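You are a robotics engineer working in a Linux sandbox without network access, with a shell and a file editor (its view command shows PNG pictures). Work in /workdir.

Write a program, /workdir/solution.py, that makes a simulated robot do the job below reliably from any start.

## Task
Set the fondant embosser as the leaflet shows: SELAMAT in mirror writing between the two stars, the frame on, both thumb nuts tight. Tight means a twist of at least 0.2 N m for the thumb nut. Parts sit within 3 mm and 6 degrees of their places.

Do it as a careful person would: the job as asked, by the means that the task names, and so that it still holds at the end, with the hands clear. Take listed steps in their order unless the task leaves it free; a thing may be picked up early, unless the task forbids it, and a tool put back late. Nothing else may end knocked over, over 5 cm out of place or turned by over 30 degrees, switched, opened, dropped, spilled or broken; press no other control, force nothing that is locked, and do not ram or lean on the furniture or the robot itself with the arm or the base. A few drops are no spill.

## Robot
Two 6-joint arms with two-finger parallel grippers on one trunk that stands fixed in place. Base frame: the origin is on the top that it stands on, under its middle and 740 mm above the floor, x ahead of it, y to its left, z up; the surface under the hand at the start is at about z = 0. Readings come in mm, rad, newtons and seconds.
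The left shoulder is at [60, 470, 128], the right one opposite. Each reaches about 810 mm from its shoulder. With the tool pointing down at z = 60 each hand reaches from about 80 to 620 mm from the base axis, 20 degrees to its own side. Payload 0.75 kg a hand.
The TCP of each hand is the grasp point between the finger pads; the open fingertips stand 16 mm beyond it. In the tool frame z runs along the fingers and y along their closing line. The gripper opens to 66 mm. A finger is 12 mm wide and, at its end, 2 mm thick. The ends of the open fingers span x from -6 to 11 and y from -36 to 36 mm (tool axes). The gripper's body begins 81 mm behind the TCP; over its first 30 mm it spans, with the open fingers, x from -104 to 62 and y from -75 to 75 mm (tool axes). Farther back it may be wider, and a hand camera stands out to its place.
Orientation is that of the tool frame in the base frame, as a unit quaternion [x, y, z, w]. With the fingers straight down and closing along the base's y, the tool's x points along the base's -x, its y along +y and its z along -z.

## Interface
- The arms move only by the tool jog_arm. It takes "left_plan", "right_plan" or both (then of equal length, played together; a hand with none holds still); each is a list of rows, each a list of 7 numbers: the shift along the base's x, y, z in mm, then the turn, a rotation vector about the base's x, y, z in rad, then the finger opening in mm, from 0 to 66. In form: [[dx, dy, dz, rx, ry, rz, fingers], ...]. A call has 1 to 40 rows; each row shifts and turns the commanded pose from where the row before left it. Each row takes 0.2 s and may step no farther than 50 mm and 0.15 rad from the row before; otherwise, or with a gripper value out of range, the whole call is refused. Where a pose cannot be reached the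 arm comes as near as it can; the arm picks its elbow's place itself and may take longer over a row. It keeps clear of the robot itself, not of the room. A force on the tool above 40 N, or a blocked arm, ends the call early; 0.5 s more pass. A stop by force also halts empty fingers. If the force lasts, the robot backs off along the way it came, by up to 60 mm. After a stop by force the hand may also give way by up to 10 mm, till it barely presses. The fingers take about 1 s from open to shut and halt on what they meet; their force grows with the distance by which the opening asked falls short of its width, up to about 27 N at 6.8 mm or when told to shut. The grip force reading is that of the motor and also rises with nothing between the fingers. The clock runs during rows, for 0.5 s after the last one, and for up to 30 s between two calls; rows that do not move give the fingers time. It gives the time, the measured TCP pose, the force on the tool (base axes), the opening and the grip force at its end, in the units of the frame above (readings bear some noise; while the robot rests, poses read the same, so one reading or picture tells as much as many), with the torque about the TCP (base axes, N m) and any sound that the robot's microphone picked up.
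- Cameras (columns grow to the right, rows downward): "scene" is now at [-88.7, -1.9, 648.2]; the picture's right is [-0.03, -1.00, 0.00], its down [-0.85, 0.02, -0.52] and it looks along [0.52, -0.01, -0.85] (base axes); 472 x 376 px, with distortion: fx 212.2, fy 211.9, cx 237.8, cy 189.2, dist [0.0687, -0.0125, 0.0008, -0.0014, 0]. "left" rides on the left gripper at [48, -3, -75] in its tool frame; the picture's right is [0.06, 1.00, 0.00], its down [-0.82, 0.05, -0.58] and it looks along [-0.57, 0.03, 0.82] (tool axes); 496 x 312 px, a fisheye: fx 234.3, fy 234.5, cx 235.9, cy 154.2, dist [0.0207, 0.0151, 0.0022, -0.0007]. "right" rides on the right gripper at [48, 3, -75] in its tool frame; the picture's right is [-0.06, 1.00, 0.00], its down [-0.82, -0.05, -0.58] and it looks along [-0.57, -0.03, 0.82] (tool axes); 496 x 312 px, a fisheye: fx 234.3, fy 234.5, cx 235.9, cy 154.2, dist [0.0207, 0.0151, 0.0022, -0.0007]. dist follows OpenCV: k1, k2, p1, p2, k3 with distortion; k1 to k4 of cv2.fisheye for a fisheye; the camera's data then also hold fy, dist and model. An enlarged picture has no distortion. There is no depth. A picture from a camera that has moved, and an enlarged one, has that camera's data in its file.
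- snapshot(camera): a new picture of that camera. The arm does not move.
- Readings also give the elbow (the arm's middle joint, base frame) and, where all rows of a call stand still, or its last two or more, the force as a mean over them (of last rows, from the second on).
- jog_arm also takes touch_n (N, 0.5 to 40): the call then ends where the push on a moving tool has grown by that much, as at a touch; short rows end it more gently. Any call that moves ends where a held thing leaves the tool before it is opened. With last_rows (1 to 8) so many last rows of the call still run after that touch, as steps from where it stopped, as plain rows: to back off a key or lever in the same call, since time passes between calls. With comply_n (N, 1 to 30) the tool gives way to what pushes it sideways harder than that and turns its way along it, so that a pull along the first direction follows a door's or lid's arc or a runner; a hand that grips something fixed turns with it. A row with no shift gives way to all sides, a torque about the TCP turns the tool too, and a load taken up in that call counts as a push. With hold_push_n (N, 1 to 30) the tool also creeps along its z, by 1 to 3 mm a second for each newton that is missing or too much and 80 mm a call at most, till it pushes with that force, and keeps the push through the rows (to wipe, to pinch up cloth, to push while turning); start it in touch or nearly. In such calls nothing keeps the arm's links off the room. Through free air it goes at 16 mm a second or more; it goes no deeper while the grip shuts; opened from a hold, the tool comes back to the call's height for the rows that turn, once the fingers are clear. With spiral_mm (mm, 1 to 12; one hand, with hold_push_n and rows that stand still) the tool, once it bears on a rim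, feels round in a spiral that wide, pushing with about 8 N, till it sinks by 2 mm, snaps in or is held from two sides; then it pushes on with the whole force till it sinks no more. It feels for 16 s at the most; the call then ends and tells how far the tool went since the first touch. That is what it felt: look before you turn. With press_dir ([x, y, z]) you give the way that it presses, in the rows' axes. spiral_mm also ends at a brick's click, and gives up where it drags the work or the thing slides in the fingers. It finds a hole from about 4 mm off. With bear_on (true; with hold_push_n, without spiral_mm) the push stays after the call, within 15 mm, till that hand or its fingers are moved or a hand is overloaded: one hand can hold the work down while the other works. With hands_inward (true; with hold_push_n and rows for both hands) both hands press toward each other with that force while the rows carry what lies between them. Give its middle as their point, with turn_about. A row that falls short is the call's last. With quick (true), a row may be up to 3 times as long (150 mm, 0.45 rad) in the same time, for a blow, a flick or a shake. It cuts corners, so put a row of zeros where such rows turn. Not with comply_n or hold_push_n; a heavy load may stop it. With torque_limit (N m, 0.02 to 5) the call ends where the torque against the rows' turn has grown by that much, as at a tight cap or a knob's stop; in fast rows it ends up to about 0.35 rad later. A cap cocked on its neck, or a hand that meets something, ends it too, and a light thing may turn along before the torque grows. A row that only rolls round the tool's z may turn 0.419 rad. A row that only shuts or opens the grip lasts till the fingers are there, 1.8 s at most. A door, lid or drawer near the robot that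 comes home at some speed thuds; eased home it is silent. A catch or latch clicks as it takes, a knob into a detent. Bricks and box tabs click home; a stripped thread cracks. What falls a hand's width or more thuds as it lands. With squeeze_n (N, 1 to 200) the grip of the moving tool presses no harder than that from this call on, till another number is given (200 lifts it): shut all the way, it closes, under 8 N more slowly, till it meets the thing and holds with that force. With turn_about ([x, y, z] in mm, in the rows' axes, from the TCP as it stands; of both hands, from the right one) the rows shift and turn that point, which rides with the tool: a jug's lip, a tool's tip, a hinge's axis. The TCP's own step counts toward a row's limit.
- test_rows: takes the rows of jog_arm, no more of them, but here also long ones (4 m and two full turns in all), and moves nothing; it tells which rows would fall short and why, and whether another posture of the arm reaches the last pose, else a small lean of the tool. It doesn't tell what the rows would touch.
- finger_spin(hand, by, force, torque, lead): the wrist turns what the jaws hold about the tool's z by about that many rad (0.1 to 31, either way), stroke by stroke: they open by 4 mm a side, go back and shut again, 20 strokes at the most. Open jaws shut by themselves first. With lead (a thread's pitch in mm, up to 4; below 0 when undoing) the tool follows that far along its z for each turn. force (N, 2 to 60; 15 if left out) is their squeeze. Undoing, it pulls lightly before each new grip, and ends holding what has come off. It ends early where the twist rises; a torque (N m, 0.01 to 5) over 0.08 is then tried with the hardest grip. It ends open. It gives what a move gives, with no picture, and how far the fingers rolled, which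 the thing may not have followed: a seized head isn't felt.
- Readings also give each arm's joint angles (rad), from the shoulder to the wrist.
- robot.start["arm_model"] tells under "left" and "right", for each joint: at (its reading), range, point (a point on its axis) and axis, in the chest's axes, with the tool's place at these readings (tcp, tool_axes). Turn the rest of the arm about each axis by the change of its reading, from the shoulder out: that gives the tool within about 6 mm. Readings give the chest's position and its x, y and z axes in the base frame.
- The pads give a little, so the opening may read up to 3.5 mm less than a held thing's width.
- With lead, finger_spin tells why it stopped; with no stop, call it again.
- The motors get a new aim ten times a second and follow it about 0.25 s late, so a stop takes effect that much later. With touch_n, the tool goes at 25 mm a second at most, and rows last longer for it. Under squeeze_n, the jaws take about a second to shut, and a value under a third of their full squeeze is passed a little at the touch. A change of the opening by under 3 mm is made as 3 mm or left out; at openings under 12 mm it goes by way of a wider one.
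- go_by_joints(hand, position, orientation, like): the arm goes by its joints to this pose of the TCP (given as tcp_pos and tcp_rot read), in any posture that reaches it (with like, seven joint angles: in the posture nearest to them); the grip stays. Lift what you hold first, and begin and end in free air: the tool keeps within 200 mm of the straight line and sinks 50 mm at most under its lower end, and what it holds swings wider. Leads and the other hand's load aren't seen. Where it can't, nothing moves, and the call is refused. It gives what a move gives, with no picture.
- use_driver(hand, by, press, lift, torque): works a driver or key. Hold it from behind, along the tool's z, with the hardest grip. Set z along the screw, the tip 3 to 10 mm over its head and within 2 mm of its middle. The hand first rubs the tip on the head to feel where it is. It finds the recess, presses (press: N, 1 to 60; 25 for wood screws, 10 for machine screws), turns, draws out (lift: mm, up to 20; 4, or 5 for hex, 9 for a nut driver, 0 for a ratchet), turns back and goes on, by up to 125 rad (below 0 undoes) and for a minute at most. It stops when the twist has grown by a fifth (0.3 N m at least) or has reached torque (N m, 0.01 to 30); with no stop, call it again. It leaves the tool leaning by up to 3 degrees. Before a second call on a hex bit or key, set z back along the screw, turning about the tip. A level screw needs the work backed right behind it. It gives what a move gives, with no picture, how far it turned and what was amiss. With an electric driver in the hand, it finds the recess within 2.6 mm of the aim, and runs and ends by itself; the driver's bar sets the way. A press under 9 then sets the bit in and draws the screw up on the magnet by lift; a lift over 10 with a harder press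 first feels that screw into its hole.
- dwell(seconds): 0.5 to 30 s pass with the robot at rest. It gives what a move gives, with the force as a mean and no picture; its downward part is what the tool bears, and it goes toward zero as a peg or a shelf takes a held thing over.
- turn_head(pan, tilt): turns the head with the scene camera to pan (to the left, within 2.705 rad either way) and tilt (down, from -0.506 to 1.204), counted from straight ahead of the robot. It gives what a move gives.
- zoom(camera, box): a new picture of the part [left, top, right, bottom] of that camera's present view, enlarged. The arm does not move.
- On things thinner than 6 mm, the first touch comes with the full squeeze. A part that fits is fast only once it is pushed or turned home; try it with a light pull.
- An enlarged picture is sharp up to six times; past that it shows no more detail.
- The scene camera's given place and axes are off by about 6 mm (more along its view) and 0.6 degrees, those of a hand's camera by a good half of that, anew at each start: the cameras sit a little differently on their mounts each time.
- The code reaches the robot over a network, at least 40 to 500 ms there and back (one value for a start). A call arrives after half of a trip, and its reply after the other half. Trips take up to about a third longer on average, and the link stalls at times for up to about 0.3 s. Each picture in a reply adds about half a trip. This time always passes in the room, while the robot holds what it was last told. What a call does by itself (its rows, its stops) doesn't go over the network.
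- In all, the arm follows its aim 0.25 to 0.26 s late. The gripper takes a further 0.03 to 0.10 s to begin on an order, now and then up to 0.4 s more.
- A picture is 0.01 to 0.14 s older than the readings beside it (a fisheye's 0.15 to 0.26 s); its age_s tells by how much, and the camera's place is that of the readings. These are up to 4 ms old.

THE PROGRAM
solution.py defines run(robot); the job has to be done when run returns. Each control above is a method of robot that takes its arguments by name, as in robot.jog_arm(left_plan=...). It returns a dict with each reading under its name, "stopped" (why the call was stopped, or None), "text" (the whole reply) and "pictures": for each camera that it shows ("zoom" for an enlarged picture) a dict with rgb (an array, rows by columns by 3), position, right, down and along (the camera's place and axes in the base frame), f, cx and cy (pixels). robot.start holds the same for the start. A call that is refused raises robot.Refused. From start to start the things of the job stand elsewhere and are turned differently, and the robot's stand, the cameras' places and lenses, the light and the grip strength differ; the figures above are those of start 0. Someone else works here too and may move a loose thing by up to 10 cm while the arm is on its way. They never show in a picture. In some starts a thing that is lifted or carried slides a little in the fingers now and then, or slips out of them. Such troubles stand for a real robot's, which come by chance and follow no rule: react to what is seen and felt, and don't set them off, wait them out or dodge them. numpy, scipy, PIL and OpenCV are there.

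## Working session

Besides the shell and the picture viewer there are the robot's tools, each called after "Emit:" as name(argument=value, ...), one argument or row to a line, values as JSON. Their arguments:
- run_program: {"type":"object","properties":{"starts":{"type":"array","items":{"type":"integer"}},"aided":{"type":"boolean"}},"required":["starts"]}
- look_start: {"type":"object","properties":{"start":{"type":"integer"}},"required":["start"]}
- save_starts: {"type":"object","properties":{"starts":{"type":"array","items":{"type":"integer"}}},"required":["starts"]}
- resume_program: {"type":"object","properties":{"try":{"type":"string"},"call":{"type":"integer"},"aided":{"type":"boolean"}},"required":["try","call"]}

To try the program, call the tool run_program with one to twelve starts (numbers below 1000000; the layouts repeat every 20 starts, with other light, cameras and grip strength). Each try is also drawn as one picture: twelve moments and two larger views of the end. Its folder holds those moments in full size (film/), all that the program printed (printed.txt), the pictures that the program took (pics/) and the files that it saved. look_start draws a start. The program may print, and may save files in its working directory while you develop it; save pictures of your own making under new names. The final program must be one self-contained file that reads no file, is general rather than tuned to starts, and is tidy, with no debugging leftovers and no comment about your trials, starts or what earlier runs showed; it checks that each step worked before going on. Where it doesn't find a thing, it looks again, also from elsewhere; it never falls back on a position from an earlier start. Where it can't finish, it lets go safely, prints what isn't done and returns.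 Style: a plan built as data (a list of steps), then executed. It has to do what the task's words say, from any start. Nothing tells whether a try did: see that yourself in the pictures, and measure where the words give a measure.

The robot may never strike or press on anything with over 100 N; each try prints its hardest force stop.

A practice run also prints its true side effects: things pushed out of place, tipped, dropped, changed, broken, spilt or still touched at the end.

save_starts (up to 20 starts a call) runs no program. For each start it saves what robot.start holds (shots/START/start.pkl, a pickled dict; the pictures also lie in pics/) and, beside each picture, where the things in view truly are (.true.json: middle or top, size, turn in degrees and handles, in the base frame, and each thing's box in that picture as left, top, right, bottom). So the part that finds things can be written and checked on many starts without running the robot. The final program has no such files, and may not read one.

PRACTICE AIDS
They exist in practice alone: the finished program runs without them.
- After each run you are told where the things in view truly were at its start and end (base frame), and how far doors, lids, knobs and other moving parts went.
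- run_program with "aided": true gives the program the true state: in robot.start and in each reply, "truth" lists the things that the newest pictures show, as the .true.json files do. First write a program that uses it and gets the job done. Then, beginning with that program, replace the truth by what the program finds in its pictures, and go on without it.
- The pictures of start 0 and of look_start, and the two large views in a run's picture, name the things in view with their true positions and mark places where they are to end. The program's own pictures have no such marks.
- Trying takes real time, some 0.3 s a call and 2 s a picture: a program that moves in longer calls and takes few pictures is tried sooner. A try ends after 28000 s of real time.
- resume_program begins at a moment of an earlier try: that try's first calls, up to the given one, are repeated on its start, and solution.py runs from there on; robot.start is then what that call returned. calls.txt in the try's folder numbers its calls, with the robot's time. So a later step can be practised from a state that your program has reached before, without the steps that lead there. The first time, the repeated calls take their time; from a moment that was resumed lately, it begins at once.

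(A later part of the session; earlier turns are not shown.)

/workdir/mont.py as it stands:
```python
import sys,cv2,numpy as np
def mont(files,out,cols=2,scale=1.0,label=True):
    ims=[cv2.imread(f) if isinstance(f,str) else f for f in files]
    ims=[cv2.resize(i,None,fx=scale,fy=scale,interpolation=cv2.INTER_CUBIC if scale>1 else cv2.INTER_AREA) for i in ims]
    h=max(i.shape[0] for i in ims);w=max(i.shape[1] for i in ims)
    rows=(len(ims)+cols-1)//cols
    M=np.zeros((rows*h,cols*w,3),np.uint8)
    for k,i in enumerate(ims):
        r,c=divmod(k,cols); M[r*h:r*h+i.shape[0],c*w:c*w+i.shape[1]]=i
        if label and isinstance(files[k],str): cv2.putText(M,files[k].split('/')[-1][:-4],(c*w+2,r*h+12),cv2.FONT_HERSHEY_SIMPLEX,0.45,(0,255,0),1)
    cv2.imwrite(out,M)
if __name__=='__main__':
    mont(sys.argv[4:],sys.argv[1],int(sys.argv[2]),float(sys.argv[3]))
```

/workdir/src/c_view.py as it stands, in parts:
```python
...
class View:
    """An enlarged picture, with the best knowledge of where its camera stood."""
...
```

```bash
cd /workdir && cat src/e_world.py src/f_survey.py
```

```text
# ---------------------------------------------------------------- what stands where

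BOARD = ((-150, -420, 0), (150, 420, BOARD_TOP))
FRAME_REST = ((66, -124, BOARD_TOP), (134, 124, BOARD_TOP + 10))
RESTS = [((66, y - 5, BOARD_TOP), (134, y + 5, BOARD_TOP + 10)) for y in (-118, 118)]
TABLE = ((-2000, -2000, -50), (2000, 2000, 0))
TRUNK = [((-90, -30, 0), (30, 30, 700)), ((-60, -60, 0), (60, 60, 12))]

Seat = collections.namedtuple("Seat", "name kind pose rim slack")


class Thing:
    """A tile (its kind is its glyph, or "?" while that can't be read), the frame or a nut."""

    def __init__(self, kind, T):
        self.kind, self.pose, self.shape = kind, T, SHAPES[kind]

    @property
    def block(self):
        return self.pose, self.shape.bounds


def twins(kind):
    """The turns that leave a part looking the same."""
    count = 12 if kind == "nut" else 2 if kind in ("S", "*", "?", "frame") else 1
    return [flat(0, 0, 0, 2 * np.pi * k / count) for k in range(count)]


def offset_from(goal, thing):
    """The step from the goal to the thing, leaving out turns that make no difference."""
    step = min((step_between(goal @ twin, thing.pose) for twin in twins(thing.kind)), key=lambda s: norm(s[3:]))
    return step * (1, 1, 1, 1, 1, thing.kind != "nut")


class World:
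    def __init__(self):
        self.bed = self.board = self.leaflet = None
        self.things = []

    def level(self, x, y):
        """The height of what lies under this place."""
        return BOARD_TOP * (box_gap(apply(inv(self.board), (x, y, 1)), BOARD) < 0)

    def at_seat(self, seat):
        """The part that sits in the seat, if it is the right one. A nut may be anywhere on its stud."""
        for thing in self.things:
            off = offset_from(self.bed @ seat.pose, thing)
            deep_enough = off[2] < (seat.rim + 2 if seat.kind == "nut" else 2.2)
            if thing.kind == seat.kind and norm(off[:2]) < 2.5 and deep_enough and norm(off[3:]) < 0.09:
                return thing
        return None

    def blocks(self, but=None):
        return [thing.block for thing in self.things if thing is not but]

    def obstacles(self, but=None):
        studs = [((-4, y - 4, 0), (4, y + 4, STUD_TOP)) for y in (-STUD_Y, STUD_Y)]
        fixed = [(np.eye(4), box) for box in [TABLE, *TRUNK]] + [(self.board, box) for box in [BOARD, *RESTS]]
        fixed += [(self.bed, box) for box in [SHAPES["bed"].bounds, *studs]]
        return fixed + ([self.leaflet] if self.leaflet else []) + self.blocks(but)

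    def free_spots(self, but, arms):
        """Level places with room round them: two that both arms reach well, and one near each arm."""
        grid = np.array([(x, y, self.level(x, y) + 6) for x in range(120, 440, 10) for y in range(-300, 301, 10)])
        blocks = [(np.eye(4), TRUNK[1]), (self.board, FRAME_REST), (self.bed, SHAPES["bed"].bounds), *self.blocks(but)]
        room = np.min([box_gap(apply(inv(T), grid), box) for T, box in blocks], 0)
        rim = np.abs(apply(inv(self.board), grid)[:, :2]) - BOARD[1][:2]
        comfort = np.minimum(np.minimum(room, np.abs(rim.max(1)) + 6), 42) - 8 * (grid[:, 2] < BOARD_TOP)
        reach = [np.linalg.norm(grid[:, :2] - arm.pivots[0][:2], axis=1) for arm in arms]
        strains = [np.maximum(np.max(reach, 0) - 500, 0) / 4] * 2 + [np.abs(r - 380) / 10 for r in reach]
        spots = []
        for strain in strains:
            best = np.argmax(comfort - strain)
            if comfort[best] > 20:
                spots.append(grid[best] - 6 * Z)
            comfort[np.linalg.norm(grid - grid[best], axis=1) < 35] = 0
        return spots


# ---------------------------------------------------------------- how to hold a part, and by which way to bring it

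Grasp = collections.namedtuple("Grasp", "pose width cost")
Leg = collections.namedtuple("Leg", "arm grasp end last")

DOWN = np.diag([-1.0, 1, -1])
HAND = np.array(list(itertools.product((-104, -50, 0, 62), (-75, -38, 0, 38, 75), (-81, -111, -150))), float)
SPARE_OPENING = 12


def grasps_of(kind):
    """Each grasp leans about the closing line; its pose is the tool's in the part's axes."""
    def grasp(yaw, lean, height, beyond, aside, width, cost):
        hand = pose(turn(yaw * Z) @ turn(np.radians(lean) * Y) @ DOWN, height * Z)
        return Grasp(hand @ pose(at=(-aside, 0, beyond - 16)), width, cost)

    ends = (np.pi / 2, -np.pi / 2)
    if kind == "frame":
        return [grasp(yaw, lean, 4.5, 3.5, 3.5, 52, abs(lean) / 8) for yaw in ends for lean in (0, -8, 8, -15, 15)]
    if kind == "nut":
        return [grasp(k * np.pi / 6, 0, 14, 6.5, 0, 27, 0) for k in range(12)]
    leans = [s * lean for lean in (25, 40, 50, 65, 90, 115, 140, 165) for s in (-1, 1)]
    return ([grasp(yaw, lean, 14, 6, 2.5, 26, abs(lean) / 8) for yaw in ends for lean in (0, -10, 10)]
            + [grasp(yaw, lean, 15, 4.5, 3, 26, 1) for yaw in ends for lean in leans]
            + [grasp(yaw, lean, 12, 4.5, 3, 20, 3) for yaw in (0, np.pi) for lean in [0] + leans])


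def gap_to(obstacles, points):
    return min(box_gap(apply(inv(T), points), box).min() for T, box in obstacles)


def aloft(tool):
    """The pose straight above, at which the hand and its load clear all that lies on the table."""
    return raised(tool, max(25, 104 - tool[2, 3], 75 - apply(tool, HAND)[:, 2].min()))


def way_out(tool):
    """The steepest direction in which the open fingers leave what lies between them."""
    return unit(Z - tool[2, 1] * tool[:3, 1])


def strain_of(arm, grasp, T, obstacles):
    """How awkward it is to hold a part in this pose; None if the arm can't."""
    tool = T @ grasp.pose
    tilt = np.arccos(np.clip(-tool[2, 2], -1, 1))
    if tilt > 0.9 or norm((tool[:3, 3] - 200 * tool[:3, 2] - arm.pivots[0])[:2]) > 620:
        return None
    hand = gap_to(obstacles, apply(tool, HAND))
    q = arm.joints_for(tool) if hand > 10 else None
    if q is None or arm.joints_for(aloft(tool), q) is None:
        return None
    fingers = np.vstack(finger_points(grasp.width) + finger_points(grasp.width + SPARE_OPENING))
    fingers = apply(tool, fingers)
    gap = gap_to(obstacles, np.vstack([fingers + out * way_out(tool) for out in (0, 10, 20)]))
    if gap < -0.5:
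        return None
    return (2 * tilt + max(0, 3 - gap) + max(0, 35 - hand) / 8 + 6 * max(0, 0.75 - q[2]) + 4 * max(0, 0.6 - q[4])
            + 3 * max(0, abs(q[5]) - 2.5))


def rests_of(kind, spots):
    """The poses in which a part may be put down on the way: upright or, for a tile, on one of its sides."""
    stances = [np.eye(4)] + [pose(turn(s * np.pi / 2 * X), (0, 12 * s, 10)) for s in (-1, 1) if kind in TILES]
    return [flat(*spot, k * np.pi / 4) @ stance for stance in stances for spot in spots for k in range(8)]


def tipped(rest, grasp, kind, angle):
    """The rest pose tipped about the closing line, onto an edge from which the part falls back by itself."""
    T = moved(rest, np.r_[0, 0, 0, angle * (rest @ grasp.pose)[:3, 1]])
    bounds = corners(SHAPES[kind].bounds)
    return raised(T, apply(rest, bounds)[:, 2].min() - apply(T, bounds)[:, 2].min())


def first_leg(world, arms, thing, goal):
    """The first leg of the easiest way that takes the thing to the goal, or with no goal, to stand upright."""
    obstacles, grasps = world.obstacles(thing), grasps_of(thing.kind)
    holds = [(arm, k) for arm in arms for k in range(len(grasps))]
    rests = rests_of(thing.kind, world.free_spots(thing, arms)) if thing.kind != "frame" else []

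    def strains(T):
        found = {(arm, k): strain_of(arm, grasps[k], T, obstacles) for arm, k in holds}
        return {hold: strain + grasps[hold[1]].cost for hold, strain in found.items() if strain is not None}

    @functools.cache
    def putting(hold, index):
        arm, grasp, rest = hold[0], grasps[hold[1]], rests[index]
        upright = rest[2, 2] > 0.9 and grasp.width == 26
        angles = (0, -0.2, 0.2, -0.36, 0.36) if upright and grasp.pose[2, 2] > -0.9 else (0,)
        ends = [(tipped(rest, grasp, thing.kind, angle), 4 * abs(angle)) for angle in angles]
        found = [(strain_of(arm, grasp, end, obstacles), extra, end) for end, extra in ends]
        return min(((s + extra, end) for s, extra, end in found if s is not None), key=lambda f: f[0], default=None)

    taking = functools.cache(lambda index: strains(rests[index]))
    finishes = []
    for end in [] if goal is None else [goal @ twin for twin in twins(thing.kind)]:
        finishes += [(hold, strain, end) for hold, strain in strains(end).items() if grasps[hold[1]].pose[2, 2] < -0.95
                     and grasps[hold[1]].width > 20]
    reached, ways = {hold: (strain, None) for hold, strain in strains(thing.pose).items()}, []
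    for _ in range(4):
        ways += [(reached[hold][0] + strain, reached[hold][1] or Leg(hold[0], grasps[hold[1]], end, True))
                 for hold, strain, end in finishes if hold in reached]
        if ways:
            return min(ways, key=lambda way: way[0])[1]
        further = dict(reached)
        for index, rest in enumerate(rests):
            puts = [(hold, cost, leg, putting(hold, index)) for hold, (cost, leg) in reached.items()]
            puts = [(cost + put[0] + 10, leg or Leg(hold[0], grasps[hold[1]], put[1], False))
                    for hold, cost, leg, put in puts if put]
            if puts:
                cost, leg = min(puts, key=lambda put: put[0])
                if goal is None and rest[2, 2] > 0.9:
                    ways.append((cost, leg))
                for hold, strain in taking(index).items():
                    if hold not in further or cost + strain < further[hold][0]:
                        further[hold] = cost + strain, leg
        reached = further
    raise Trouble("no hand can bring the part")
class Survey:
    def __init__(self, robot, world): self.robot, self.world = robot, world
    def run(self, seats):
        self.robot.snapshot(camera='scene'); w=self.world; w.things=[]
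        for t in self.robot.truth+self.robot.start['truth'][-3:]:
            n=t['name']; c=t['centre']; yaw=np.radians(t['yaw']+90)
            if 'bed' in n: w.bed=flat(c[0],c[1],14,yaw)
            if 'board' in n: w.board=flat(c[0],c[1],0,yaw)
            if 'leaflet' in n: w.leaflet=(flat(c[0],c[1],0,yaw)@pose(turn(0.35*Y),(-97,0,0)),((0,-210,0),(100,210,285)))
            if 'frame' in n: w.things.append(Thing('frame',flat(c[0],c[1],c[2]-4,yaw)))
            if 'nut' in n: w.things.append(Thing('nut',flat(c[0],c[1],c[2]-10,0)))
            if 'tile' in n and t['tilt']<3: w.things.append(Thing({'star tile':'*'}.get(n,n[7].upper()),flat(c[0],c[1],c[2]-12,yaw)))
```

```bash
cd /workdir && cat src/g_job.py src/z_debug.py build.py dev.py
```

```text
# ---------------------------------------------------------------- the job

TEXT = "SELAMAT"
FRAME_LEVEL = POCKET_FLOOR + FOOT_TOP
NUT_LEVEL = FRAME_LEVEL + FRAME_TOP
THREAD, TWIST = 1.0, 0.35

TILE_SEATS = [Seat(f"tile {glyph} in pocket {k + 1}", glyph, flat(0, (4 - k) * PITCH, POCKET_FLOOR),
                   PLATE_TOP - POCKET_FLOOR, (0.35, 1.5, 0.02, 0.008)) for k, glyph in enumerate(f"*{TEXT[::-1]}*")]
FRAME_SEAT = Seat("the frame", "frame", flat(0, 0, FRAME_LEVEL), STUD_TOP - FRAME_LEVEL, (0.45, 1.5, 0.007, 0.003))
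NUT_SEATS = [Seat(f"the {side} thumb nut", "nut", flat(0, y, NUT_LEVEL), STUD_TOP - NUT_LEVEL, (0.35, 1.5, 0.015, 0.1))
             for side, y in (("left", STUD_Y), ("right", -STUD_Y))]
SEATS = [*TILE_SEATS, FRAME_SEAT, *NUT_SEATS]

PLAN = [
    ("survey", None),
    ("calibrate", "left"),
    ("calibrate", "right"),
    *[("seat", seat) for seat in TILE_SEATS],
    ("survey", "before the frame"),
    ("seat", FRAME_SEAT),
    *[(verb, seat) for seat in NUT_SEATS for verb in ("seat", "tighten")],
    ("survey", "at the end"),
]


class Job:
    def __init__(self, robot):
        self.arms = {side: Arm(robot, side) for side in ("left", "right")}
        self.world = World()
        self.surveyor = Survey(robot, self.world)
        self.out = list(self.arms.values())
        self.finished = set()
        self.load = self.grip = None

    # steps of the plan

    def is_done(self, verb, what):
        if verb == "seat":
            return self.world.bed is not None and self.world.at_seat(what) is not None
        return (verb, getattr(what, "name", what)) in self.finished

    def do(self, verb, what):
        note("STEP", verb, getattr(what, "name", what), SPY[0].n, SPY[0].time)  # DBG
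        getattr(self, verb)(what)
        self.finished.add((verb, getattr(what, "name", what)))

    def survey(self, _=None):
        self.park()
        self.surveyor.run(SEATS)

    def calibrate(self, side):
        """Shows the hand's camera its own fingertips and the bed from three sides."""
        arm, way = self.arms[side], 1 if side == "left" else -1
        self.park(but=arm)
        arm.opening = 38.0
        tips = False
        for x, y, z, yaw in ((0, 120, 190, -way), (-60, 90, 140, 0), (0, 70, 110, way), (-20, 150, 120, -way)):
            arm.goto(self.world.bed @ flat(x, way * y, z, yaw * np.pi / 2) @ pose(DOWN))
            tips = tips or arm.find_fingertips()
            if tips:
                self.see_bed(arm, arm.look())
        if not tips:
            raise Trouble(f"the {side} camera doesn't show the fingertips")

    def seat(self, seat):
        """Takes a part of the right kind one leg nearer to its seat; a tile that can't be read is stood up first."""
        world = self.world
        goal, seated = world.bed @ seat.pose, [world.at_seat(other) for other in SEATS]
        loose = [thing for thing in world.things if thing not in seated]
        loose.sort(key=lambda thing: norm(thing.pose[:3, 3] - goal[:3, 3]))
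        choice = [thing for thing in loose if thing.kind == seat.kind]
        choice += [thing for thing in loose if thing.kind == "?" and seat.kind in TILES]
        if not choice:
            raise Trouble(f"found no part for {seat.name}")
        thing = choice[0]
        start = raised(goal, seat.rim) if seat.kind == "nut" else goal
        leg = first_leg(world, self.arms.values(), thing, None if thing.kind == "?" else start)
        note("leg", thing.kind, leg.arm.side, leg.last, thing.pose[:3, 3], leg.end[:3, 3], "lean", np.degrees(np.arccos(-leg.grasp.pose[2, 2])))  # DBG
        self.pick(leg.arm, thing, leg.grasp)
        if leg.last:
            self.insert(leg.arm, seat, seat.pose @ inv(start) @ leg.end)
        else:
            self.put_down(leg.arm, leg.end)

    def tighten(self, seat):
        nut = self.world.at_seat(seat)
        arm = self.out[0]
        for k in range(8):
            reply = arm.order("finger_spin", hand=arm.side, by=25, force=15, torque=TWIST, lead=THREAD)
            note("spin", reply["text"][:500], arm.tool[:3, 3], arm.width)  # DBG
            arm.opening = arm.width
            fit = arm.look().behind([], arm.fingers()).fit(nut.shape, nut.pose, spread(1.5, 4, 0.02, 0.001))
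            note("nut", fit.share, offset_from(self.world.bed @ seat.pose, Thing("nut", fit.pose)))  # DBG
            nut.pose = fit.pose
            if reply["stopped"] or "tight" in reply["text"] or "reached" in reply["text"]:
                break
        arm.grip(45)

    # looking with a hand

    def see_bed(self, arm, view):
        """The bed's pose as this hand has it; the sight also mends what is known of the arm's fault."""
        bed = self.world.bed
        fit = view.behind(self.world.blocks(), arm.fingers()).fit(SHAPES["bed"], bed, arm.doubt(bed[:3, 3]),
                                                                  2 if arm.sights else 10)
        note("  bed", SPY[0].n, fit.share, step_between(arm.tool, bed @ inv(fit.pose) @ arm.tool))  # DBG
        if fit.share < 0.6:
            raise Trouble("the bed is not where it was")
        seen = inv(arm.tool) @ fit.pose
        arm.learn(fit, bed)
        return arm.tool @ seen

    def see(self, arm, thing, cov, view=None):
        """Mends the thing's pose from a picture of the hand's camera."""
        if view is None:
            view = arm.look(apply(thing.pose, corners(np.add(thing.shape.bounds, [[-20], [20]]))))
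        fit = view.behind(self.world.blocks(thing), arm.fingers()).fit(thing.shape, thing.pose, cov)
        note("  see", thing.kind, SPY[0].n, fit.share, step_between(thing.pose, fit.pose))  # DBG
        if fit.share < 0.58:
            raise Trouble("a part is not where it was")
        thing.pose = fit.pose

    def see_load(self, arm):
        """Measures how the load sits in the fingers, and gives the picture."""
        view = arm.look()
        self.load.pose = arm.tool @ self.grip
        self.see(arm, self.load, spread(2, 2, 0.06, 0.02), view)
        self.grip = inv(arm.tool) @ self.load.pose
        return view

    # moving

    def park(self, but=None):
        for arm in self.out:
            if arm is not but:
                self.travel(arm, flat(300, np.sign(arm.pivots[0][1]) * 390, 300) @ pose(DOWN))
        self.out = [but] if but else []

    def travel(self, arm, end):
        """Goes up, across and down to the pose. The hand turns only away from the leaflet and the trunk."""
        ends = [arm.tool, end]
        high = [T if T[2, 3] > aloft(T)[2, 3] - 26 and T[2, 3] > 103 else aloft(T) for T in ends]
        inner = [moved(T, (np.clip(T[0, 3], 200, 420) - T[0, 3],)) for T in high]
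        stops = [ends[0]]
        for T in (high[0], *inner, high[1], end):
            if T is end or norm(step_between(stops[-1], T)) > 3 and arm.joints_for(T) is not None:
                stops.append(T)
        arm.goto(*stops[1:])

    def pick(self, arm, thing, grasp):
        self.park(but=arm)
        arm.opening = float(min(66, grasp.width + SPARE_OPENING))
        self.travel(arm, aloft(thing.pose @ grasp.pose))
        self.see(arm, thing, spread(2, 1.5, 0.01, 0.03) + arm.doubt(thing.pose[:3, 3]))
        for height in (26, 22):
            tool = thing.pose @ grasp.pose
            over = moved(tool, height * way_out(tool))
            if height == 26:
                arm.goto(over, stride=25)
                self.see(arm, thing, spread(1.5, 1.5, 0.015, 0.015))
        arm.settle(over, np.eye(4), (1.2, 3, 0.025, 0.025), tries=3)
        arm.goto(moved(tool, 1.5 * way_out(tool)), stride=10)
        arm.settle(tool, np.eye(4), (1.3, 1.0, 0.02, 0.03), tries=4)
        arm.grip(0)
        note("  width", arm.width)  # DBG
        if not -4.5 < arm.width - grasp.width < 2:
            raise Trouble("the fingers missed the part")
        self.load, self.grip = thing, inv(arm.tool) @ thing.pose
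        self.grip[1, 3] = inv(grasp.pose)[1, 3]
        self.spare = grasp.width + SPARE_OPENING

    def let_go(self, arm):
        self.load.pose = arm.tool @ self.grip
        arm.grip(min(66, self.spare))
        thing, self.load = self.load, None
        return thing

    def put_down(self, arm, end):
        self.travel(arm, raised(end, 18) @ inv(self.grip))
        self.see_load(arm)
        arm.goto(raised(end, 4) @ inv(self.grip), stride=10)
        arm.settle(end, self.grip, (2.5, 1.5, 0.03, 0.06), above=3, tries=3)
        arm.lower((arm.tool @ self.grip)[2, 3] - end[2, 3] + 2)
        thing = self.let_go(arm)
        self.see(arm, thing, spread(2, 2, 0.03, 0.03), arm.look())
        arm.goto(aloft(arm.tool), stride=25)

    def insert(self, arm, seat, place):
        """Lines the load up with its seat, both seen in one picture, and lowers it till it is home."""
        clear = seat.rim + (30 if seat.kind in TILES else 16)
        self.travel(arm, raised(self.world.bed @ place, clear) @ inv(self.grip))
        for _ in range(16):
            goal = self.see_bed(arm, self.see_load(arm)) @ place
            off = step_between(goal, arm.tool @ self.grip)
            note("  OFF", off)  # DBG
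            if off[2] < 1.2 or seat.kind == "nut" and _ and lowered:
                break
            if off[2] > seat.rim + 9:
                lowered = False
                arm.goto(raised(goal, seat.rim + 5) @ inv(self.grip), stride=10)
            elif off[2] > seat.rim - 1.5:
                if off[2] < seat.rim + 1:
                    arm.lower(-4)
                arm.settle(raised(goal, seat.rim), self.grip, seat.slack, above=3)
                arm.lower((arm.tool @ self.grip)[2, 3] - goal[2, 3] - seat.rim + 5)
                lowered = True
            elif off[2] > 5:
                arm.follow(arm.line(arm.q, raised(arm.tool, -off[2]), 5), learn=0)
            else:
                arm.lower(off[2] + 2)
        else:
            raise Trouble(f"{seat.name} doesn't go home")
        if seat.kind == "nut":
            self.load.pose = arm.tool @ self.grip
            self.load = None
            return
        thing = self.let_go(arm)
        view = arm.look()
        self.see(arm, thing, spread(1.5, 1.5, 0.02, 0.02), view)
        thing.pose = self.world.bed @ inv(self.see_bed(arm, view)) @ thing.pose
        note("  SEATED", offset_from(self.world.bed @ seat.pose, thing))  # DBG

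    def recover(self):
        for arm in self.out:
            arm.grip(50)
        self.load = None
        self.survey()


def run(robot):
    job = Job(robot)
    troubles = 0
    while troubles < 3:
        todo = [step for step in PLAN if not job.is_done(*step)]
        if not todo:
            return
        try:
            job.do(*todo[0])
        except Trouble as trouble:
            print(trouble)
            note("TROUBLE", trouble)  # DBG
            troubles += 1
            job.recover()
import pickle, time
np.set_printoptions(precision=2, suppress=True, linewidth=170)
REC, NOTES = [], open("notes.txt", "w")
def note(*a):
    print(*[np.round(x, 2) if isinstance(x, float) else np.r_[x[:3], np.degrees(x[3:])] if isinstance(x, np.ndarray) and x.shape == (6,) else x for x in a], file=NOTES, flush=True)
def record(*a):
    REC.append(copy.deepcopy(a))
def dump():
    pickle.dump(REC, open("rec.pkl", "wb"))
class Spy:
    def __init__(s, r): s.r = r; s.start = r.start; s.Refused = r.Refused; s.n = 0; s.pics = 0; s.truth = r.start.get("truth"); s.time = 0
    def __getattr__(s, name):
        def call(**kw):
            r = getattr(s.r, name)(**kw); s.n += 1; s.time = r.get("time", s.time)
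            if r.get("pictures"): s.pics += 1
            if r.get("truth"): s.truth = r["truth"]
            if r.get("stopped"): note("STOPPED", s.n, name, r["stopped"])
            if name not in ("jog_arm", "zoom"): note("CALL", s.n, name, kw, r["text"][:600].split("time")[0])
            record("call", s.n, name, kw, {k: v for k, v in r.items() if k != "pictures"})
            return r
        return call
_fit = View.fit
def _spied(self, shape, expected, cov, tries=4):
    f = _fit(self, shape, expected, cov, tries)
    name = next((k for k, v in SHAPES.items() if v is shape), "tips")
    record("fit", SPY[0].n, name, self.camera, cv2.imencode(".png", self.covered)[1], expected, cov, tuple(f), self.blocks)
    return f
View.fit = _spied
SPY = []
_run = run
def run(robot):
    SPY.append(Spy(robot)); t = time.process_time()
    try:
        _run(SPY[0])
    finally:
        dump(); print("calls", SPY[0].n, "pictures", SPY[0].pics, "cpu", round(time.process_time() - t))
import glob,sys
# python3 build.py dev|final [extra files replacing the job]
mode=sys.argv[1]; extra=sys.argv[2:]
parts=[f for f in sorted(glob.glob('/workdir/src/[a-y]_*.py'))]+extra
if mode=='dev': parts.append('/workdir/src/z_debug.py')
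s='\n\n\n'.join(open(f).read().strip('\n') for f in parts)+'\n'
if mode=='final': s=''.join(l for l in s.splitlines(True) if not l.rstrip().endswith('# DBG'))
open('/workdir/solution.py','w').write(s); compile(s,'solution.py','exec'); print(len(s.splitlines()),'lines')
import glob,pickle,json,time,sys
for f in sorted(glob.glob('/workdir/src/[a-y]_*.py')): exec(compile(open(f).read(),f,'exec'))
from mont import mont
np.set_printoptions(precision=2,suppress=True,linewidth=170)
def draw(v,shape,T,im=None,col=(0,255,0)):
    im=v.rgb[...,::-1].copy() if im is None else im
    for u in v.edges_of(shape,T)[0]: cv2.circle(im,(int(round(u[0]*16)),int(round(u[1]*16))),12,col,-1,cv2.LINE_AA,4)
    return im
```

```bash
cd /workdir && ls runs && ls runs/012_start0 | head -20 && cat runs/012_start0/notes.txt | cut -c1-170 | head -220
```

```text
002_start1
003_start0
004_start10
004_start14
004_start15
004_start17
004_start18
004_start3
004_start5
004_start6
004_start7
004_start8
005_start0
006_start0
007_start0
008_start1
008_start2
008_start4
008_start7
009_start0
009_start4
010_start0
010_start1
011_start0
011_start2
012_start0
012_start2
calls.txt
film
film.png
notes.txt
pics
printed.txt
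rec.pkl
solution.py
STEP survey None 0 0
CALL 3 snapshot {'camera': 'scene'} taken
STEP calibrate left 3 6.9
tips left 0.86 [ 0.45 -4.93 -7.13 -0.01  0.05  0.08]
  bed 6 0.76 [-2.26 -9.95 -2.14 -1.64 -3.43 -5.21]
  bed 8 0.82 [-1.46 -1.84  0.25  0.26 -0.56 -0.28]
  bed 10 0.8 [ 0.32  0.86 -0.15  0.31  0.25 -0.11]
  bed 13 0.77 [-1.69 -0.19 -0.64 -0.2  -0.46  0.04]
STEP calibrate right 13 33.4
tips right 0.84 [-5.11 -2.48  3.84  0.01  0.18 -0.35]
  bed 17 0.77 [ 0.82 -4.11  0.89 -1.44 -0.15 -0.55]
  bed 19 0.81 [ 0.09  0.04 -0.41 -0.15  0.23  0.06]
  bed 21 0.81 [ 0.02 -0.33  0.72  0.57 -0.09 -0.01]
  bed 24 0.75 [ 0.2   0.09  0.08 -0.05 -0.04 -0.05]
STEP seat tile * in pocket 1 24 64.1
leg * left True [230. 268.  14.] [305.   63.4  26. ] lean 0.0
  see * 27 0.76 [ 3.85  0.08  1.55  0.72 -0.35  0.52]
  see * 29 0.76 [ 0.1  -0.31 -0.4   0.31 -0.13  0.02]
  settle 2 0.75 [ 0.96 -0.91  1.34 -0.06 -0.21  0.15]
  settle 1 0.75 [ 0.74 -0.8   0.98 -0.18  0.35  0.33]
  width 24.8
  see * 36 0.75 [ 0.16  0.32 -0.46 -0.36  0.27 -0.19]
  bed 36 0.79 [ 0.29  0.74 -0.22 -0.07 -0.06  0.09]
  OFF [-0.37  3.01 24.9  -0.6   2.35 -0.55]
  see * 38 0.77 [-0.15 -0.2  -0.13  0.25 -0.12 -0.06]
  bed 38 0.81 [ 0.08  0.49 -0.29  0.04 -0.09  0.  ]
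  OFF [ 0.26  0.31  4.44  0.46  0.33 -0.04]
  settle 6 1.18 [ 0.06  0.11 -1.31 -0.28 -0.04 -0.18]
  see * 48 0.7 [ 0.28 -0.19  0.23 -1.07 -0.12  0.08]
  bed 48 0.8 [-0.1   0.64 -0.29 -0.03 -0.25 -0.01]
  OFF [-0.54  0.35  1.31 -0.23 -0.    0.23]
  see * 50 0.71 [ 0.12 -0.01 -0.49  0.55  0.01 -0.1 ]
  bed 50 0.79 [-0.    0.51 -0.15  0.04 -0.04  0.02]
  OFF [-0.43  0.09  0.92  0.33  0.14  0.03]
  see * 52 0.72 [-0.14  0.25 -0.36 -0.99  0.1   0.21]
  bed 52 0.79 [ 0.16  0.35  0.03  0.11 -0.03  0.03]
  SEATED [-0.52  0.29  0.71 -0.59  0.27  0.25]
STEP seat tile T in pocket 2 52 114.3
leg T right True [ 239. -301.   14.] [305.   38.8  26. ] lean 0.0
  see T 55 0.76 [-1.73 -0.19  0.38 -0.55 -0.48 -0.07]
  see T 57 0.77 [-0.31 -0.28  0.25 -0.49 -0.22 -0.04]
  settle 2 0.36 [ 0.23  0.57  0.63  0.12 -0.19  0.17]
  settle 1 0.51 [ 0.38  0.5   0.43  0.49  0.06 -0.08]
  width 24.8
  see T 65 0.75 [ 0.29  0.42  0.02 -0.07  0.18  0.37]
  bed 65 0.78 [-0.76 -0.22 -0.69 -0.    0.6   0.05]
  OFF [-0.7   0.96 20.66  0.24  3.51  1.55]
  see T 67 0.77 [-0.42 -0.43 -0.08  0.26  0.16 -0.02]
  bed 67 0.79 [ 0.38  0.73 -0.01 -0.07  0.44  0.02]
  OFF [0.55 0.24 4.51 0.63 0.71 0.16]
  settle 6 2.92 [ 0.22 -1.52 -4.25 -1.08 -0.61 -0.06]
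  see T 77 0.73 [0.07 0.32 0.18 1.03 0.02 0.09]
  bed 77 0.79 [ 0.16  0.54 -0.25 -0.03  0.29  0.01]
  OFF [-0.56 -0.24  1.04  1.39  0.85  0.14]
  see T 79 0.68 [ 0.32 -0.92  0.31 -1.16 -0.5  -0.25]
  bed 79 0.78 [-0.02  0.42 -0.29 -0.05  0.3  -0.01]
  SEATED [-0.33 -1.25  1.3   0.22  0.35 -0.13]
STEP seat tile A in pocket 3 79 166.4
leg A left True [191.   4.  14.] [305.   14.2  26. ] lean 0.0
  see A 82 0.75 [-0.67  1.17  1.72  0.45 -0.11  0.71]
  see A 84 0.75 [-0.26 -0.59 -0.17  0.18 -0.1   0.05]
  settle 2 1.89 [-1.12  0.54 -0.15  0.83 -0.13 -0.04]
  settle 2 0.92 [ 1.17 -0.07  0.07 -0.11  0.03 -0.26]
  width 24.8
  see A 93 0.76 [ 0.18 -0.05  0.1  -0.37  0.27  0.39]
  bed 93 0.8 [ 1.23  0.43  0.2   0.04 -0.02 -0.02]
  OFF [ 2.14  0.31 29.64 -0.79  2.06  0.55]
  see A 95 0.74 [ 0.15  0.9   0.62  0.38 -0.26  0.12]
  bed 95 0.8 [ 0.06  0.13  0.04  0.11 -0.19 -0.08]
  OFF [ 0.39  0.59 10.4   0.32 -0.14 -0.15]
  settle 6 4.03 [ 1.02  0.92 -2.44 -0.06  0.29  0.13]
  see A 104 0.75 [-0.2   0.36  0.29  0.59  0.29  0.13]
  bed 104 0.81 [ 0.23  0.37 -0.09  0.05 -0.18 -0.04]
  OFF [-0.84 -0.42  6.65  0.68 -0.21 -0.04]
  settle 6 1.87 [ 0.06  0.87 -2.6  -0.65  0.45  0.  ]
  see A 113 0.74 [-0.15 -0.52 -0.4  -0.7   0.74  0.08]
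  bed 113 0.81 [ 0.06  0.53  0.03  0.06 -0.25 -0.08]
  OFF [ 0.05 -1.13  6.14  0.12 -0.11 -0.05]
  settle 6 2.02 [-0.96  0.2  -1.87 -0.52  0.36 -0.1 ]
  see A 122 0.77 [ 0.07 -0.39  0.65 -2.9  -0.22 -0.12]
  bed 122 0.81 [ 0.14  0.17 -0.38 -0.12  0.01 -0.02]
  OFF [ 0.74 -0.54  5.43 -2.29 -0.04  0.  ]
  settle 6 3.12 [-0.59 -0.52 -0.24  2.32 -0.43 -0.28]
  see A 131 0.81 [ 0.26 -0.99 -0.24 -0.29 -0.43 -0.22]
  bed 131 0.82 [ 0.01  0.4  -0.44 -0.1  -0.03 -0.06]
  OFF [ 0.37  0.73  1.01 -2.38  0.14 -0.3 ]
  see A 133 0.73 [-0.03 -0.48 -0.22  0.57  0.14  0.45]
  bed 133 0.8 [ 0.2   0.32 -0.14 -0.01  0.06 -0.02]
  SEATED [ 0.38  0.28  0.97 -1.74  0.35  0.19]
STEP seat tile M in pocket 4 133 259.2
leg M right True [ 352. -236.   14.] [305.  -10.4  26. ] lean 0.0
  see M 136 0.75 [-0.46 -0.94  1.79  0.35  0.53 -0.05]
  see M 138 0.78 [-0.45 -0.07 -0.12  0.18  0.29  0.21]
  settle 2 0.35 [0.09 0.48 1.13 0.1  0.08 0.15]
  settle 3 0.69 [-0.55  0.76 -1.63 -0.53  0.48  0.13]
  width 24.8
  see M 148 0.74 [ 0.26 -0.55 -2.48 -1.85 -0.6  -0.14]
  bed 148 0.78 [ 0.26  0.17 -0.17 -0.04  0.4  -0.02]
  OFF [ 1.55  1.77 25.38 -0.72 -0.12 -0.24]
  see M 150 0.75 [-0.15  0.07 -0.24 -0.12  0.04 -0.09]
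  bed 150 0.78 [ 0.36  0.37 -0.06 -0.08  0.37 -0.03]
  OFF [-0.04  0.28  6.95 -0.28  0.22 -0.13]
  settle 6 2.09 [ 0.15 -0.07 -2.74  0.1  -0.25 -0.01]
  see M 159 0.74 [ 0.28  0.04  0.1   0.02  0.06 -0.11]
  bed 159 0.79 [-0.    0.45 -0.07 -0.11  0.32  0.03]
  OFF [ 0.95  0.8   5.11 -0.02  0.13 -0.04]
  settle 2 0.74 [-0.39 -0.81 -3.69 -0.21 -0.24  0.13]
  see M 163 0.71 [-0.21  0.19  0.06  0.85  0.04 -0.02]
  bed 163 0.78 [ 0.23  0.41 -0.1  -0.06  0.32 -0.04]
  OFF [-0.36  0.17  1.45  0.58  0.56 -0.19]
  see M 165 0.71 [-0.02 -0.02 -0.1   0.2   0.03  0.07]
  bed 165 0.77 [ 0.19  0.39 -0.02 -0.06  0.31 -0.03]
  OFF [-0.39  0.25  1.43  0.79  0.58 -0.11]
  see M 167 0.71 [ 0.07  0.13 -0.07  0.2   0.01 -0.07]
  bed 167 0.78 [ 0.16  0.43 -0.09 -0.09  0.38 -0.  ]
  OFF [-0.15  0.76  1.29  1.08  0.6  -0.16]
  see M 169 0.73 [ 0.18  0.6  -0.19  0.38 -0.05  0.15]
  bed 169 0.78 [ 0.05  0.03  0.05 -0.08  0.4  -0.02]
  OFF [-0.57 -0.07  1.25  1.18  0.72 -0.03]
  see M 171 0.73 [-0.01  0.16 -0.02  0.37  0.02 -0.01]
  bed 171 0.78 [ 0.08  0.12  0.03 -0.08  0.39 -0.02]
  OFF [-0.58  0.08  1.23  1.55  0.74 -0.03]
  see M 173 0.73 [-0.15 -0.23  0.14 -0.23 -0.    0.12]
  bed 173 0.78 [ 0.13  0.14 -0.02 -0.09  0.36 -0.01]
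  OFF [-0.58 -0.06  1.33  1.27  0.73  0.09]
  see M 175 0.73 [-0.02  0.07 -0.1   0.03  0.02 -0.04]
  bed 175 0.77 [ 0.13  0.13 -0.02 -0.09  0.38 -0.01]
  OFF [-0.6  -0.    1.22  1.27  0.78  0.05]
  see M 177 0.73 [ 0.08  0.06  0.05 -0.01 -0.04  0.14]
  bed 177 0.77 [ 0.08  0.05 -0.01 -0.08  0.38 -0.01]
  OFF [-0.57 -0.02  1.28  1.27  0.75  0.07]
  see M 179 0.73 [-0.01 -0.14 -0.02 -0.13  0.07  0.07]
  bed 179 0.77 [ 0.1   0.14  0.   -0.07  0.4  -0.02]
  OFF [-0.58 -0.07  1.28  1.18  0.82  0.12]
  see M 181 0.72 [-0.1  -0.19 -0.08  0.12 -0.   -0.04]
  bed 181 0.77 [ 0.23  0.28  0.16 -0.07  0.41 -0.  ]
  OFF [-0.58 -0.04  1.37  1.22  0.88  0.1 ]
  see M 183 0.71 [-0.04 -0.1   0.08 -0.22 -0.02 -0.01]
  bed 183 0.75 [ 0.19  0.29  0.08 -0.04  0.38 -0.03]
  OFF [-0.49  0.27  1.39  1.11  0.78  0.08]
  see M 185 0.71 [ 0.02 -0.12 -0.04 -0.19 -0.03 -0.05]
  bed 185 0.76 [ 0.19  0.33  0.18 -0.04  0.38 -0.01]
  OFF [-0.47  0.2   1.44  0.93  0.74  0.04]
  see M 187 0.71 [ 0.04 -0.2  -0.   -0.53 -0.1  -0.1 ]
  bed 187 0.77 [ 0.17  0.36  0.14 -0.05  0.35 -0.  ]
  OFF [-0.45  0.04  1.41  0.39  0.62 -0.05]
TROUBLE tile M in pocket 4 doesn't go home
CALL 191 snapshot {'camera': 'scene'} taken
STEP seat tile A in pocket 5 191 353.0
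leg A left True [428. 157.  14.] [305. -35.  26.] lean 0.0
  see A 193 0.78 [ 1.28 -1.26  0.4  -0.01  0.87 -0.34]
  see A 195 0.78 [ 0.23 -0.07  0.08  0.01  0.38  0.01]
  settle 2 1.61 [ 1.47 -1.15 -0.74 -0.38 -0.15  0.01]
  settle 1 0.38 [ 0.14 -0.41  0.52 -0.26  0.09  0.24]
  width 24.8
  see A 203 0.76 [ 0.51  0.16 -0.44 -0.33 -0.04  0.38]
  bed 203 0.79 [ 0.51 -0.26  0.46  0.1  -0.24 -0.06]
  OFF [-0.05 -3.61 29.7  -1.59  0.48  0.06]
  see A 205 0.75 [-0.2   0.84  0.06  0.98 -0.14  0.07]
  bed 205 0.8 [ 0.13  0.07 -0.09  0.08 -0.28 -0.1 ]
  OFF [-0.56  1.12  6.5   0.9  -0.1   0.04]
  settle 1 0.82 [-0.15  0.2  -1.87 -0.66  0.42 -0.08]
  see A 208 0.73 [-0.04 -0.23  0.1   0.17  0.05  0.07]
  bed 208 0.81 [ 0.25  0.04  0.02  0.06 -0.28 -0.1 ]
  OFF [ 0.68 -0.06  5.65  1.06 -0.39  0.27]
  settle 6 1.4 [ 0.06  0.7  -3.44 -0.7   0.25  0.11]
  see A 217 0.76 [ 0.11 -0.24  0.23  0.02  0.02 -0.03]
  bed 217 0.82 [ 0.09  0.   -0.38 -0.13 -0.09 -0.05]
  OFF [ 0.32  1.14  1.24  1.15 -0.02 -0.06]
  see A 219 0.77 [-0.12  0.24 -0.05 -0.01 -0.11 -0.01]
  bed 219 0.8 [ 0.24 -0.    0.09  0.04 -0.26 -0.08]
  OFF [ 0.37  1.35  1.71  1.44 -0.2  -0.09]
  see A 221 0.76 [-0.1  -0.02 -0.08  0.13  0.07  0.01]
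  bed 221 0.81 [ 0.28 -0.01  0.02  0.04 -0.22 -0.08]
  OFF [ 0.36  1.29  1.66  1.57 -0.12 -0.08]
  see A 223 0.75 [ 0.02 -0.08 -0.03 -0.04  0.04 -0.04]
  bed 223 0.81 [ 0.24 -0.01  0.07  0.05 -0.26 -0.09]
  OFF [ 0.35  1.01  1.67  1.55  0.01 -0.1 ]
  see A 225 0.75 [ 0.02  0.05  0.09 -0.08 -0.04 -0.04]
  bed 225 0.81 [ 0.14 -0.05  0.03  0.03 -0.33 -0.09]
  OFF [ 0.44  0.84  1.66  1.32 -0.17 -0.14]
  see A 227 0.75 [-0.05  0.04 -0.05  0.04  0.08  0.01]
  bed 227 0.81 [ 0.23  0.04  0.1   0.05 -0.25 -0.1 ]
  OFF [ 0.32  0.96  1.69  1.38 -0.01 -0.15]
  see A 229 0.75 [ 0.21 -0.04  0.01 -0.2   0.01 -0.01]
  bed 229 0.82 [ 0.17 -0.01 -0.3  -0.1  -0.09 -0.06]
  OFF [ 0.31  0.61  1.3   1.03  0.16 -0.14]
  see A 231 0.76 [-0.07 -0.15 -0.03 -0.09 -0.03  0.01]
  bed 231 0.81 [ 0.17  0.08  0.11  0.05 -0.34 -0.12]
  OFF [ 0.36  0.7   1.56  1.17 -0.04 -0.18]
  see A 233 0.75 [ 0.03  0.14 -0.05 -0.01 -0.05  0.03]
  bed 233 0.81 [ 0.18  0.06  0.11  0.06 -0.24 -0.08]
  OFF [ 0.4   0.7   1.6   1.1  -0.11 -0.01]
  see A 235 0.75 [ 0.03 -0.25  0.06 -0.12 -0.   -0.02]
  bed 235 0.81 [ 0.3   0.   -0.37 -0.09 -0.03 -0.03]
  OFF [0.36 0.41 1.09 0.79 0.13 0.02]
  see A 237 0.78 [ 0.21 -0.05  0.04 -0.48  0.4   0.09]
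  bed 237 0.81 [ 0.27 -0.1  -0.34  0.02 -0.1  -0.01]
  SEATED [0.57 0.32 1.06 0.39 0.49 0.13]
STEP seat tile L in pocket 6 237 423.6
leg L right True [ 188. -104.   14.] [305.  -59.6  26. ] lean 0.0
  see L 240 0.72 [-0.98 -0.2   1.59  0.1  -0.95 -0.51]
  see L 242 0.74 [ 0.53 -0.26 -0.64 -0.46 -1.15  0.14]
  settle 2 0.29 [ 0.06  0.12  0.39 -0.28  0.21  0.13]
  settle 2 0.94 [-0.18  1.26  0.36  0.04  0.2   0.3 ]
  width 24.8
  see L 250 0.75 [ 0.3  -0.09 -0.32 -0.22 -0.4  -0.49]
  bed 250 0.8 [ 0.26 -0.08 -0.26  0.05  0.26  0.01]
  OFF [ 0.39 -4.31 29.91  0.07  2.09 -0.07]
  see L 252 0.77 [-0.06 -0.08  0.01 -0.28  0.19  0.08]
  bed 252 0.8 [ 0.05  0.16 -0.17 -0.05  0.32 -0.  ]
  OFF [ 0.67  1.29  7.08 -0.39  0.92  0.11]
  settle 6 1.2 [-0.04 -1.12 -3.5   0.56 -0.15 -0.09]
  see L 261 0.71 [ 0.13  0.5   0.11  1.54 -0.25  0.16]
  bed 261 0.77 [ 0.11  0.55 -0.32 -0.08  0.29  0.03]
  OFF [-0.54 -0.04  1.16  0.04  0.42  0.02]
  see L 263 0.68 [-0.08 -0.74 -0.22  0.49 -0.23  0.13]
  bed 263 0.8 [ 0.26  0.06 -0.    0.09  0.32 -0.  ]
  SEATED [-0.44 -1.02  1.19  0.68  0.21  0.13]
STEP seat tile E in pocket 7 263 472.2
```

```bash
cd /workdir && cat bundle.py cal_tile.py mont.py && ls tmp
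```

```text
from v0 import *
def bundle(make,p,items,free,sd=(3,3,3,.02,.02,.02),its=((6,2.5),(5,1.5),(4,1.2),(3,1),(3,0.8),(3,0.8)),vis=None,pk=None):
    """items: list of [view,T,key]"""
    p=np.array(p,float); nf=len(free); vis=vis or visible
    for R,s in its:
        for rep in range(2):
            ms={k:make(p,k) for k in {i[2] for i in items}}
            dm={k:[(make(p+0.01*np.eye(len(p))[j],k).A[:,:3]-ms[k].A[:,:3])/0.01 for j in free] for k in ms}
            N=nf+6*len(items); H=np.zeros((N,N)); g=np.zeros(N); rs=[]
            for a,(v,T,k) in enumerate(items):
                ok=vis(ms[k],v,T); A=ms[k].A[ok]; uv,n,G,Jm=lin(v,T,A); off,st=peaks(v,uv,n,R) if pk is None else pk(v,uv,n,R,A)
                w=st*np.exp(-off**2/(2*s*s)); w/=(w.sum(1)+0.1)[:,None]; W=w.sum(1)
                Jp=np.stack([((d[ok]@T[:3,:3].T)*G).sum(1) for d in dm[k]],1); Jf=np.c_[Jp,Jm]; ix=np.r_[np.arange(nf),nf+6*a+np.arange(6)]
                H[np.ix_(ix,ix)]+=(Jf.T*W)@Jf; g[ix]+=Jf.T@(w*off).sum(1); rs.append(np.sqrt((w*off**2).sum()/w.sum()))
            H+=np.diag(np.r_[np.ones(nf)*0.3,np.tile(1/np.array(sd)**2,len(items))])
            x=np.linalg.solve(H,g); p[free]+=x[:nf]
            for a,it in enumerate(items): it[1]=moved(it[1],x[nf+6*a:nf+6*a+6])
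    return p,np.sqrt(np.diag(np.linalg.inv(H))[:nf]),np.array(rs)
from cal_bed import *
from bundle import *
nm='fx fy fz bx by bz gz r h w abar mv l0 l1 e0 e1 e2 st s0x s0y s1y s2y s3x s3y s4x s4y t0x t0y t1y t2y t3x t3y t4x t4y aw tw'.split()
q0=dict(fx=16.8,fy=9.8,fz=4,bx=12.8,by=9.8,bz=21.5,gz=24.5,r=1.4,h=9.3,w=6.5,abar=-3,mv=-2,l0=-5.2,l1=5.5,e0=-5.7,e1=5.7,e2=3.5,st=7,s0x=6.3,s0y=5.8,s1y=3,s2y=-3,s3x=5.8,s3y=-5.7,s4x=2,s4y=-4.3,t0x=6.3,t0y=5.8,t1y=3,t2y=-3,t3x=5.8,t3y=-5.7,t4x=2,t4y=-4.3,aw=6.5,tw=6.5)
def strokes(q,g):
    h,w=q['h'],q['w']
    if g=='T': L=[[(h,q['tw']),(h,-q['tw'])],[(h,0),(-h,0)]]
    if g=='A': b=q['aw']*(h-q['abar'])/(2*h); L=[[(-h,q['aw']),(h,0),(-h,-q['aw'])],[(q['abar'],b),(q['abar'],-b)]]
    if g=='M': L=[[(-h,w),(h,w),(q['mv'],0),(h,-w),(-h,-w)]]
    if g=='L': L=[[(h,q['l0']),(-h,q['l0']),(-h,q['l1'])]]
    if g=='E': L=[[(h,q['e1']),(h,q['e0']),(-h,q['e0']),(-h,q['e1'])],[(0,q['e0']),(0,q['e2'])]]
    if g=='*': L=[[(q['st']*np.cos(a),q['st']*np.sin(a)),(-q['st']*np.cos(a),-q['st']*np.sin(a))] for a in (0,np.pi/3,-np.pi/3)]
    if g=='S':
        f=lambda s:[(q[s+'0x'],q[s+'0y']),(h,q[s+'1y']),(h,q[s+'2y']),(q[s+'3x'],q[s+'3y']),(q[s+'4x'],q[s+'4y'])]
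        L=[f('s')+[(-a,-b) for a,b in f('t')[::-1]]]
    return np.array([[l[i],l[i+1]] for l in L for i in range(len(l)-1)],float)
def sdist(S,P):
    a,b=S[:,0],S[:,1]; d=b-a; t=np.clip(((P[:,None]-a)*d).sum(2)/(d*d).sum(1),0,1)
    return np.linalg.norm(P[:,None]-a-t[...,None]*d,axis=2).min(1)
def tile(p,g):
    q=dict(zip(nm,p)); fx,fy,fz,bx,by,bz,gz,r=p[:8]
    m=Model(lambda L: 3 if L<8 else 10)
    m.rect(-bx,bx,-by,by,bz,1,0)
    for s in(-1,1):
        m.line((s*fx,-fy,fz),(s*fx,fy,fz),Z,s*X); m.line((s*fx,-fy,0.2),(s*fx,fy,0.2),s*X,-Z); m.line((-fx,s*fy,0.2),(fx,s*fy,0.2),s*Y,-Z)
        for t in(-1,1):
            m.line((s*bx,t*by,fz),(s*bx,t*by,bz),s*X,t*Y); m.line((s*fx,t*fy,0),(s*fx,t*fy,fz),s*X,t*Y); m.line((s*bx,t*fy,fz),(s*fx,t*fy,fz),Z,t*Y)
    m.boxes=[((-fx,-fy,0.2),(fx,fy,fz)),((-bx,-by,fz-1),(bx,by,bz))]
    m.S=strokes(q,g); m.r=r; m.gz=gz; m.bz=bz
    for a,b in m.S:
        d=unit(b-a); n=np.array([-d[1],d[0]])
        pts=[(a+(b-a)*t+s*r*n,s*n) for t in np.linspace(0,1,7) for s in(-1,1)]+[(c+r*e,e) for c,s in((a,-1),(b,1)) for e in [s*d*np.cos(u)+n*np.sin(u) for u in(-.8,0,.8)]]
        for P,e in pts:
            m.rows.append(np.r_[P,gz,-e[1],e[0],0,Z,Z,1]); m.rows.append(np.r_[P,bz,-e[1],e[0],0,e,0,e,0,2])
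    return m.done()
def vis(m,v,T):
    ok=visible(m,v,T); eye=apply(inv(T),v.T[:3,3]); P=m.A[:,:3]
    for z in (m.bz+.7,m.bz+1.8,m.gz):
        t=np.clip((z-P[:,2])/(eye[2]-P[:,2]),0,1); ok&=sdist(m.S,(P+(eye-P)*t[:,None])[:,:2])>m.r-0.1
    return ok
if __name__=='__main__':
    import json
    items=[[View(Zs[i][1]),T,{'star tile':'*'}.get(n,n[7].upper())] for i,n,T in pickle.load(open('tmp/tilefit.pkl','rb')) if i not in(40,64)]
    p=np.array([q0[k] for k in nm]); free=[i for i,k in enumerate(nm) if k not in('fx',)]
    tr=json.load(open('shots/0/pics/000_scene.true.json'))['things']
    for i in (4,5,6):
        v=View(Zs[i][1])
        for t in tr[:9]:
            g={'star tile':'*'}.get(t['name'],t['name'][7].upper()); T=flat(t['centre'][0]+1,t['centre'][1]+3,16,np.radians(t['yaw']+90))
            if vis(tile(p,g),v,T).sum()>150:
                T,sc=fit(tile(p,g),v,T,[3,3,.1,.002,.002,.02]); items.append([v,T,g])
    p,sd,rs=bundle(tile,p,items,free,sd=(3,3,3,.03,.03,.03),vis=vis,its=((14,7),(10,5),(8,3),(6,2),(5,1.5),(4,1.2),(4,1.0),(4,1.0)))
    print(dict(zip(nm,np.round(p,2).tolist()))); print(rs)
    ims=[]
    for v,T,g in items[:8]:
        m=tile(p,g); im=v.rgb[...,::-1].copy()
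        for u in v.project(apply(T,m.A[vis(m,v,T),:3])): cv2.circle(im,(int(u[0]*16),int(u[1]*16)),16,(0,255,0),-1,cv2.LINE_AA,4)
        ims.append(im)
    mont(ims,'tmp/a.png',4,0.8)
import sys,cv2,numpy as np
def mont(files,out,cols=2,scale=1.0,label=True):
    ims=[cv2.imread(f) if isinstance(f,str) else f for f in files]
    ims=[cv2.resize(i,None,fx=scale,fy=scale,interpolation=cv2.INTER_CUBIC if scale>1 else cv2.INTER_AREA) for i in ims]
    h=max(i.shape[0] for i in ims);w=max(i.shape[1] for i in ims)
    rows=(len(ims)+cols-1)//cols
    M=np.zeros((rows*h,cols*w,3),np.uint8)
    for k,i in enumerate(ims):
        r,c=divmod(k,cols); M[r*h:r*h+i.shape[0],c*w:c*w+i.shape[1]]=i
        if label and isinstance(files[k],str): cv2.putText(M,files[k].split('/')[-1][:-4],(c*w+2,r*h+12),cv2.FONT_HERSHEY_SIMPLEX,0.45,(0,255,0),1)
    cv2.imwrite(out,M)
if __name__=='__main__':
    mont(sys.argv[4:],sys.argv[1],int(sys.argv[2]),float(sys.argv[3]))
a.png
b.png
bedfit.pkl
p1.py
p2.py
t1.py
t2.py
t3.py
t4.py
t5.py
t6.py
t7.py
t8.py
tilefit.pkl
```

```bash
cd /workdir && cat >> dev.py <<'EOF'
import os
def load_run(run):
    return pickle.load(open(f'/workdir/runs/{run}/rec.pkl','rb'))
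def pic_of(run,n):
    fs=sorted(glob.glob(f'/workdir/runs/{run}/pics/{n:03d}_*zoom*.png'))
    if not fs: return None
    p=json.load(open(fs[0][:-4]+'.json')); p['rgb']=cv2.imread(fs[0])[...,::-1].copy(); return p
def view_of(run,e):
    """e: a 'fit' entry"""
    p=pic_of(run,e[1]); v=View(p,e[3]); v.covered=cv2.imdecode(e[4],0); v.blocks=e[8]; return v
EOF
ls runs/012_start0/pics | head -12; cat runs/012_start0/pics/036*.json | head -50; cat tmp/t7.py | head -30
```

```text
000_left.json
000_left.png
000_right.json
000_right.png
000_scene.json
000_scene.png
004_scene.json
004_scene.png
006_zoom.json
006_zoom.png
007_zoom.json
007_zoom.png
import sys; sys.path.insert(0,'/workdir')
from dev import *
L=pickle.load(open('/workdir/runs/006_start0/log.pkl','rb'))
Zs=[(kw['camera'],r['pictures']['zoom'],l,kw['box']) for n,kw,r,l in L if n=='zoom']
ims=[]
for i,k,T in ((2,'frame',flat(425,-35,24)),(3,'frame',flat(425,-35,24)),(25,'frame',flat(425,-35,24)),(4,'nut',flat(425,-245,14)),(28,'nut',flat(425,-245,14)),(29,'nut',flat(425,-245,14))):
    c,p,l,b=Zs[i]; v=View(p,camera_pose(p))
    f=v.fit(SHAPES[k],T,spread(6,3,.02,.02),8); print(i,f.share,step_between(T,f.pose)); ims.append(draw(v,SHAPES[k],f.pose))
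    if i==2: print('stick',apply(inv(f.pose),v.on_level([(183,243),(199,243)],24)))
mont(ims,'tmp/a.png',3,1)cat: 'runs/012_start0/pics/036*.json': No such file or directory
```

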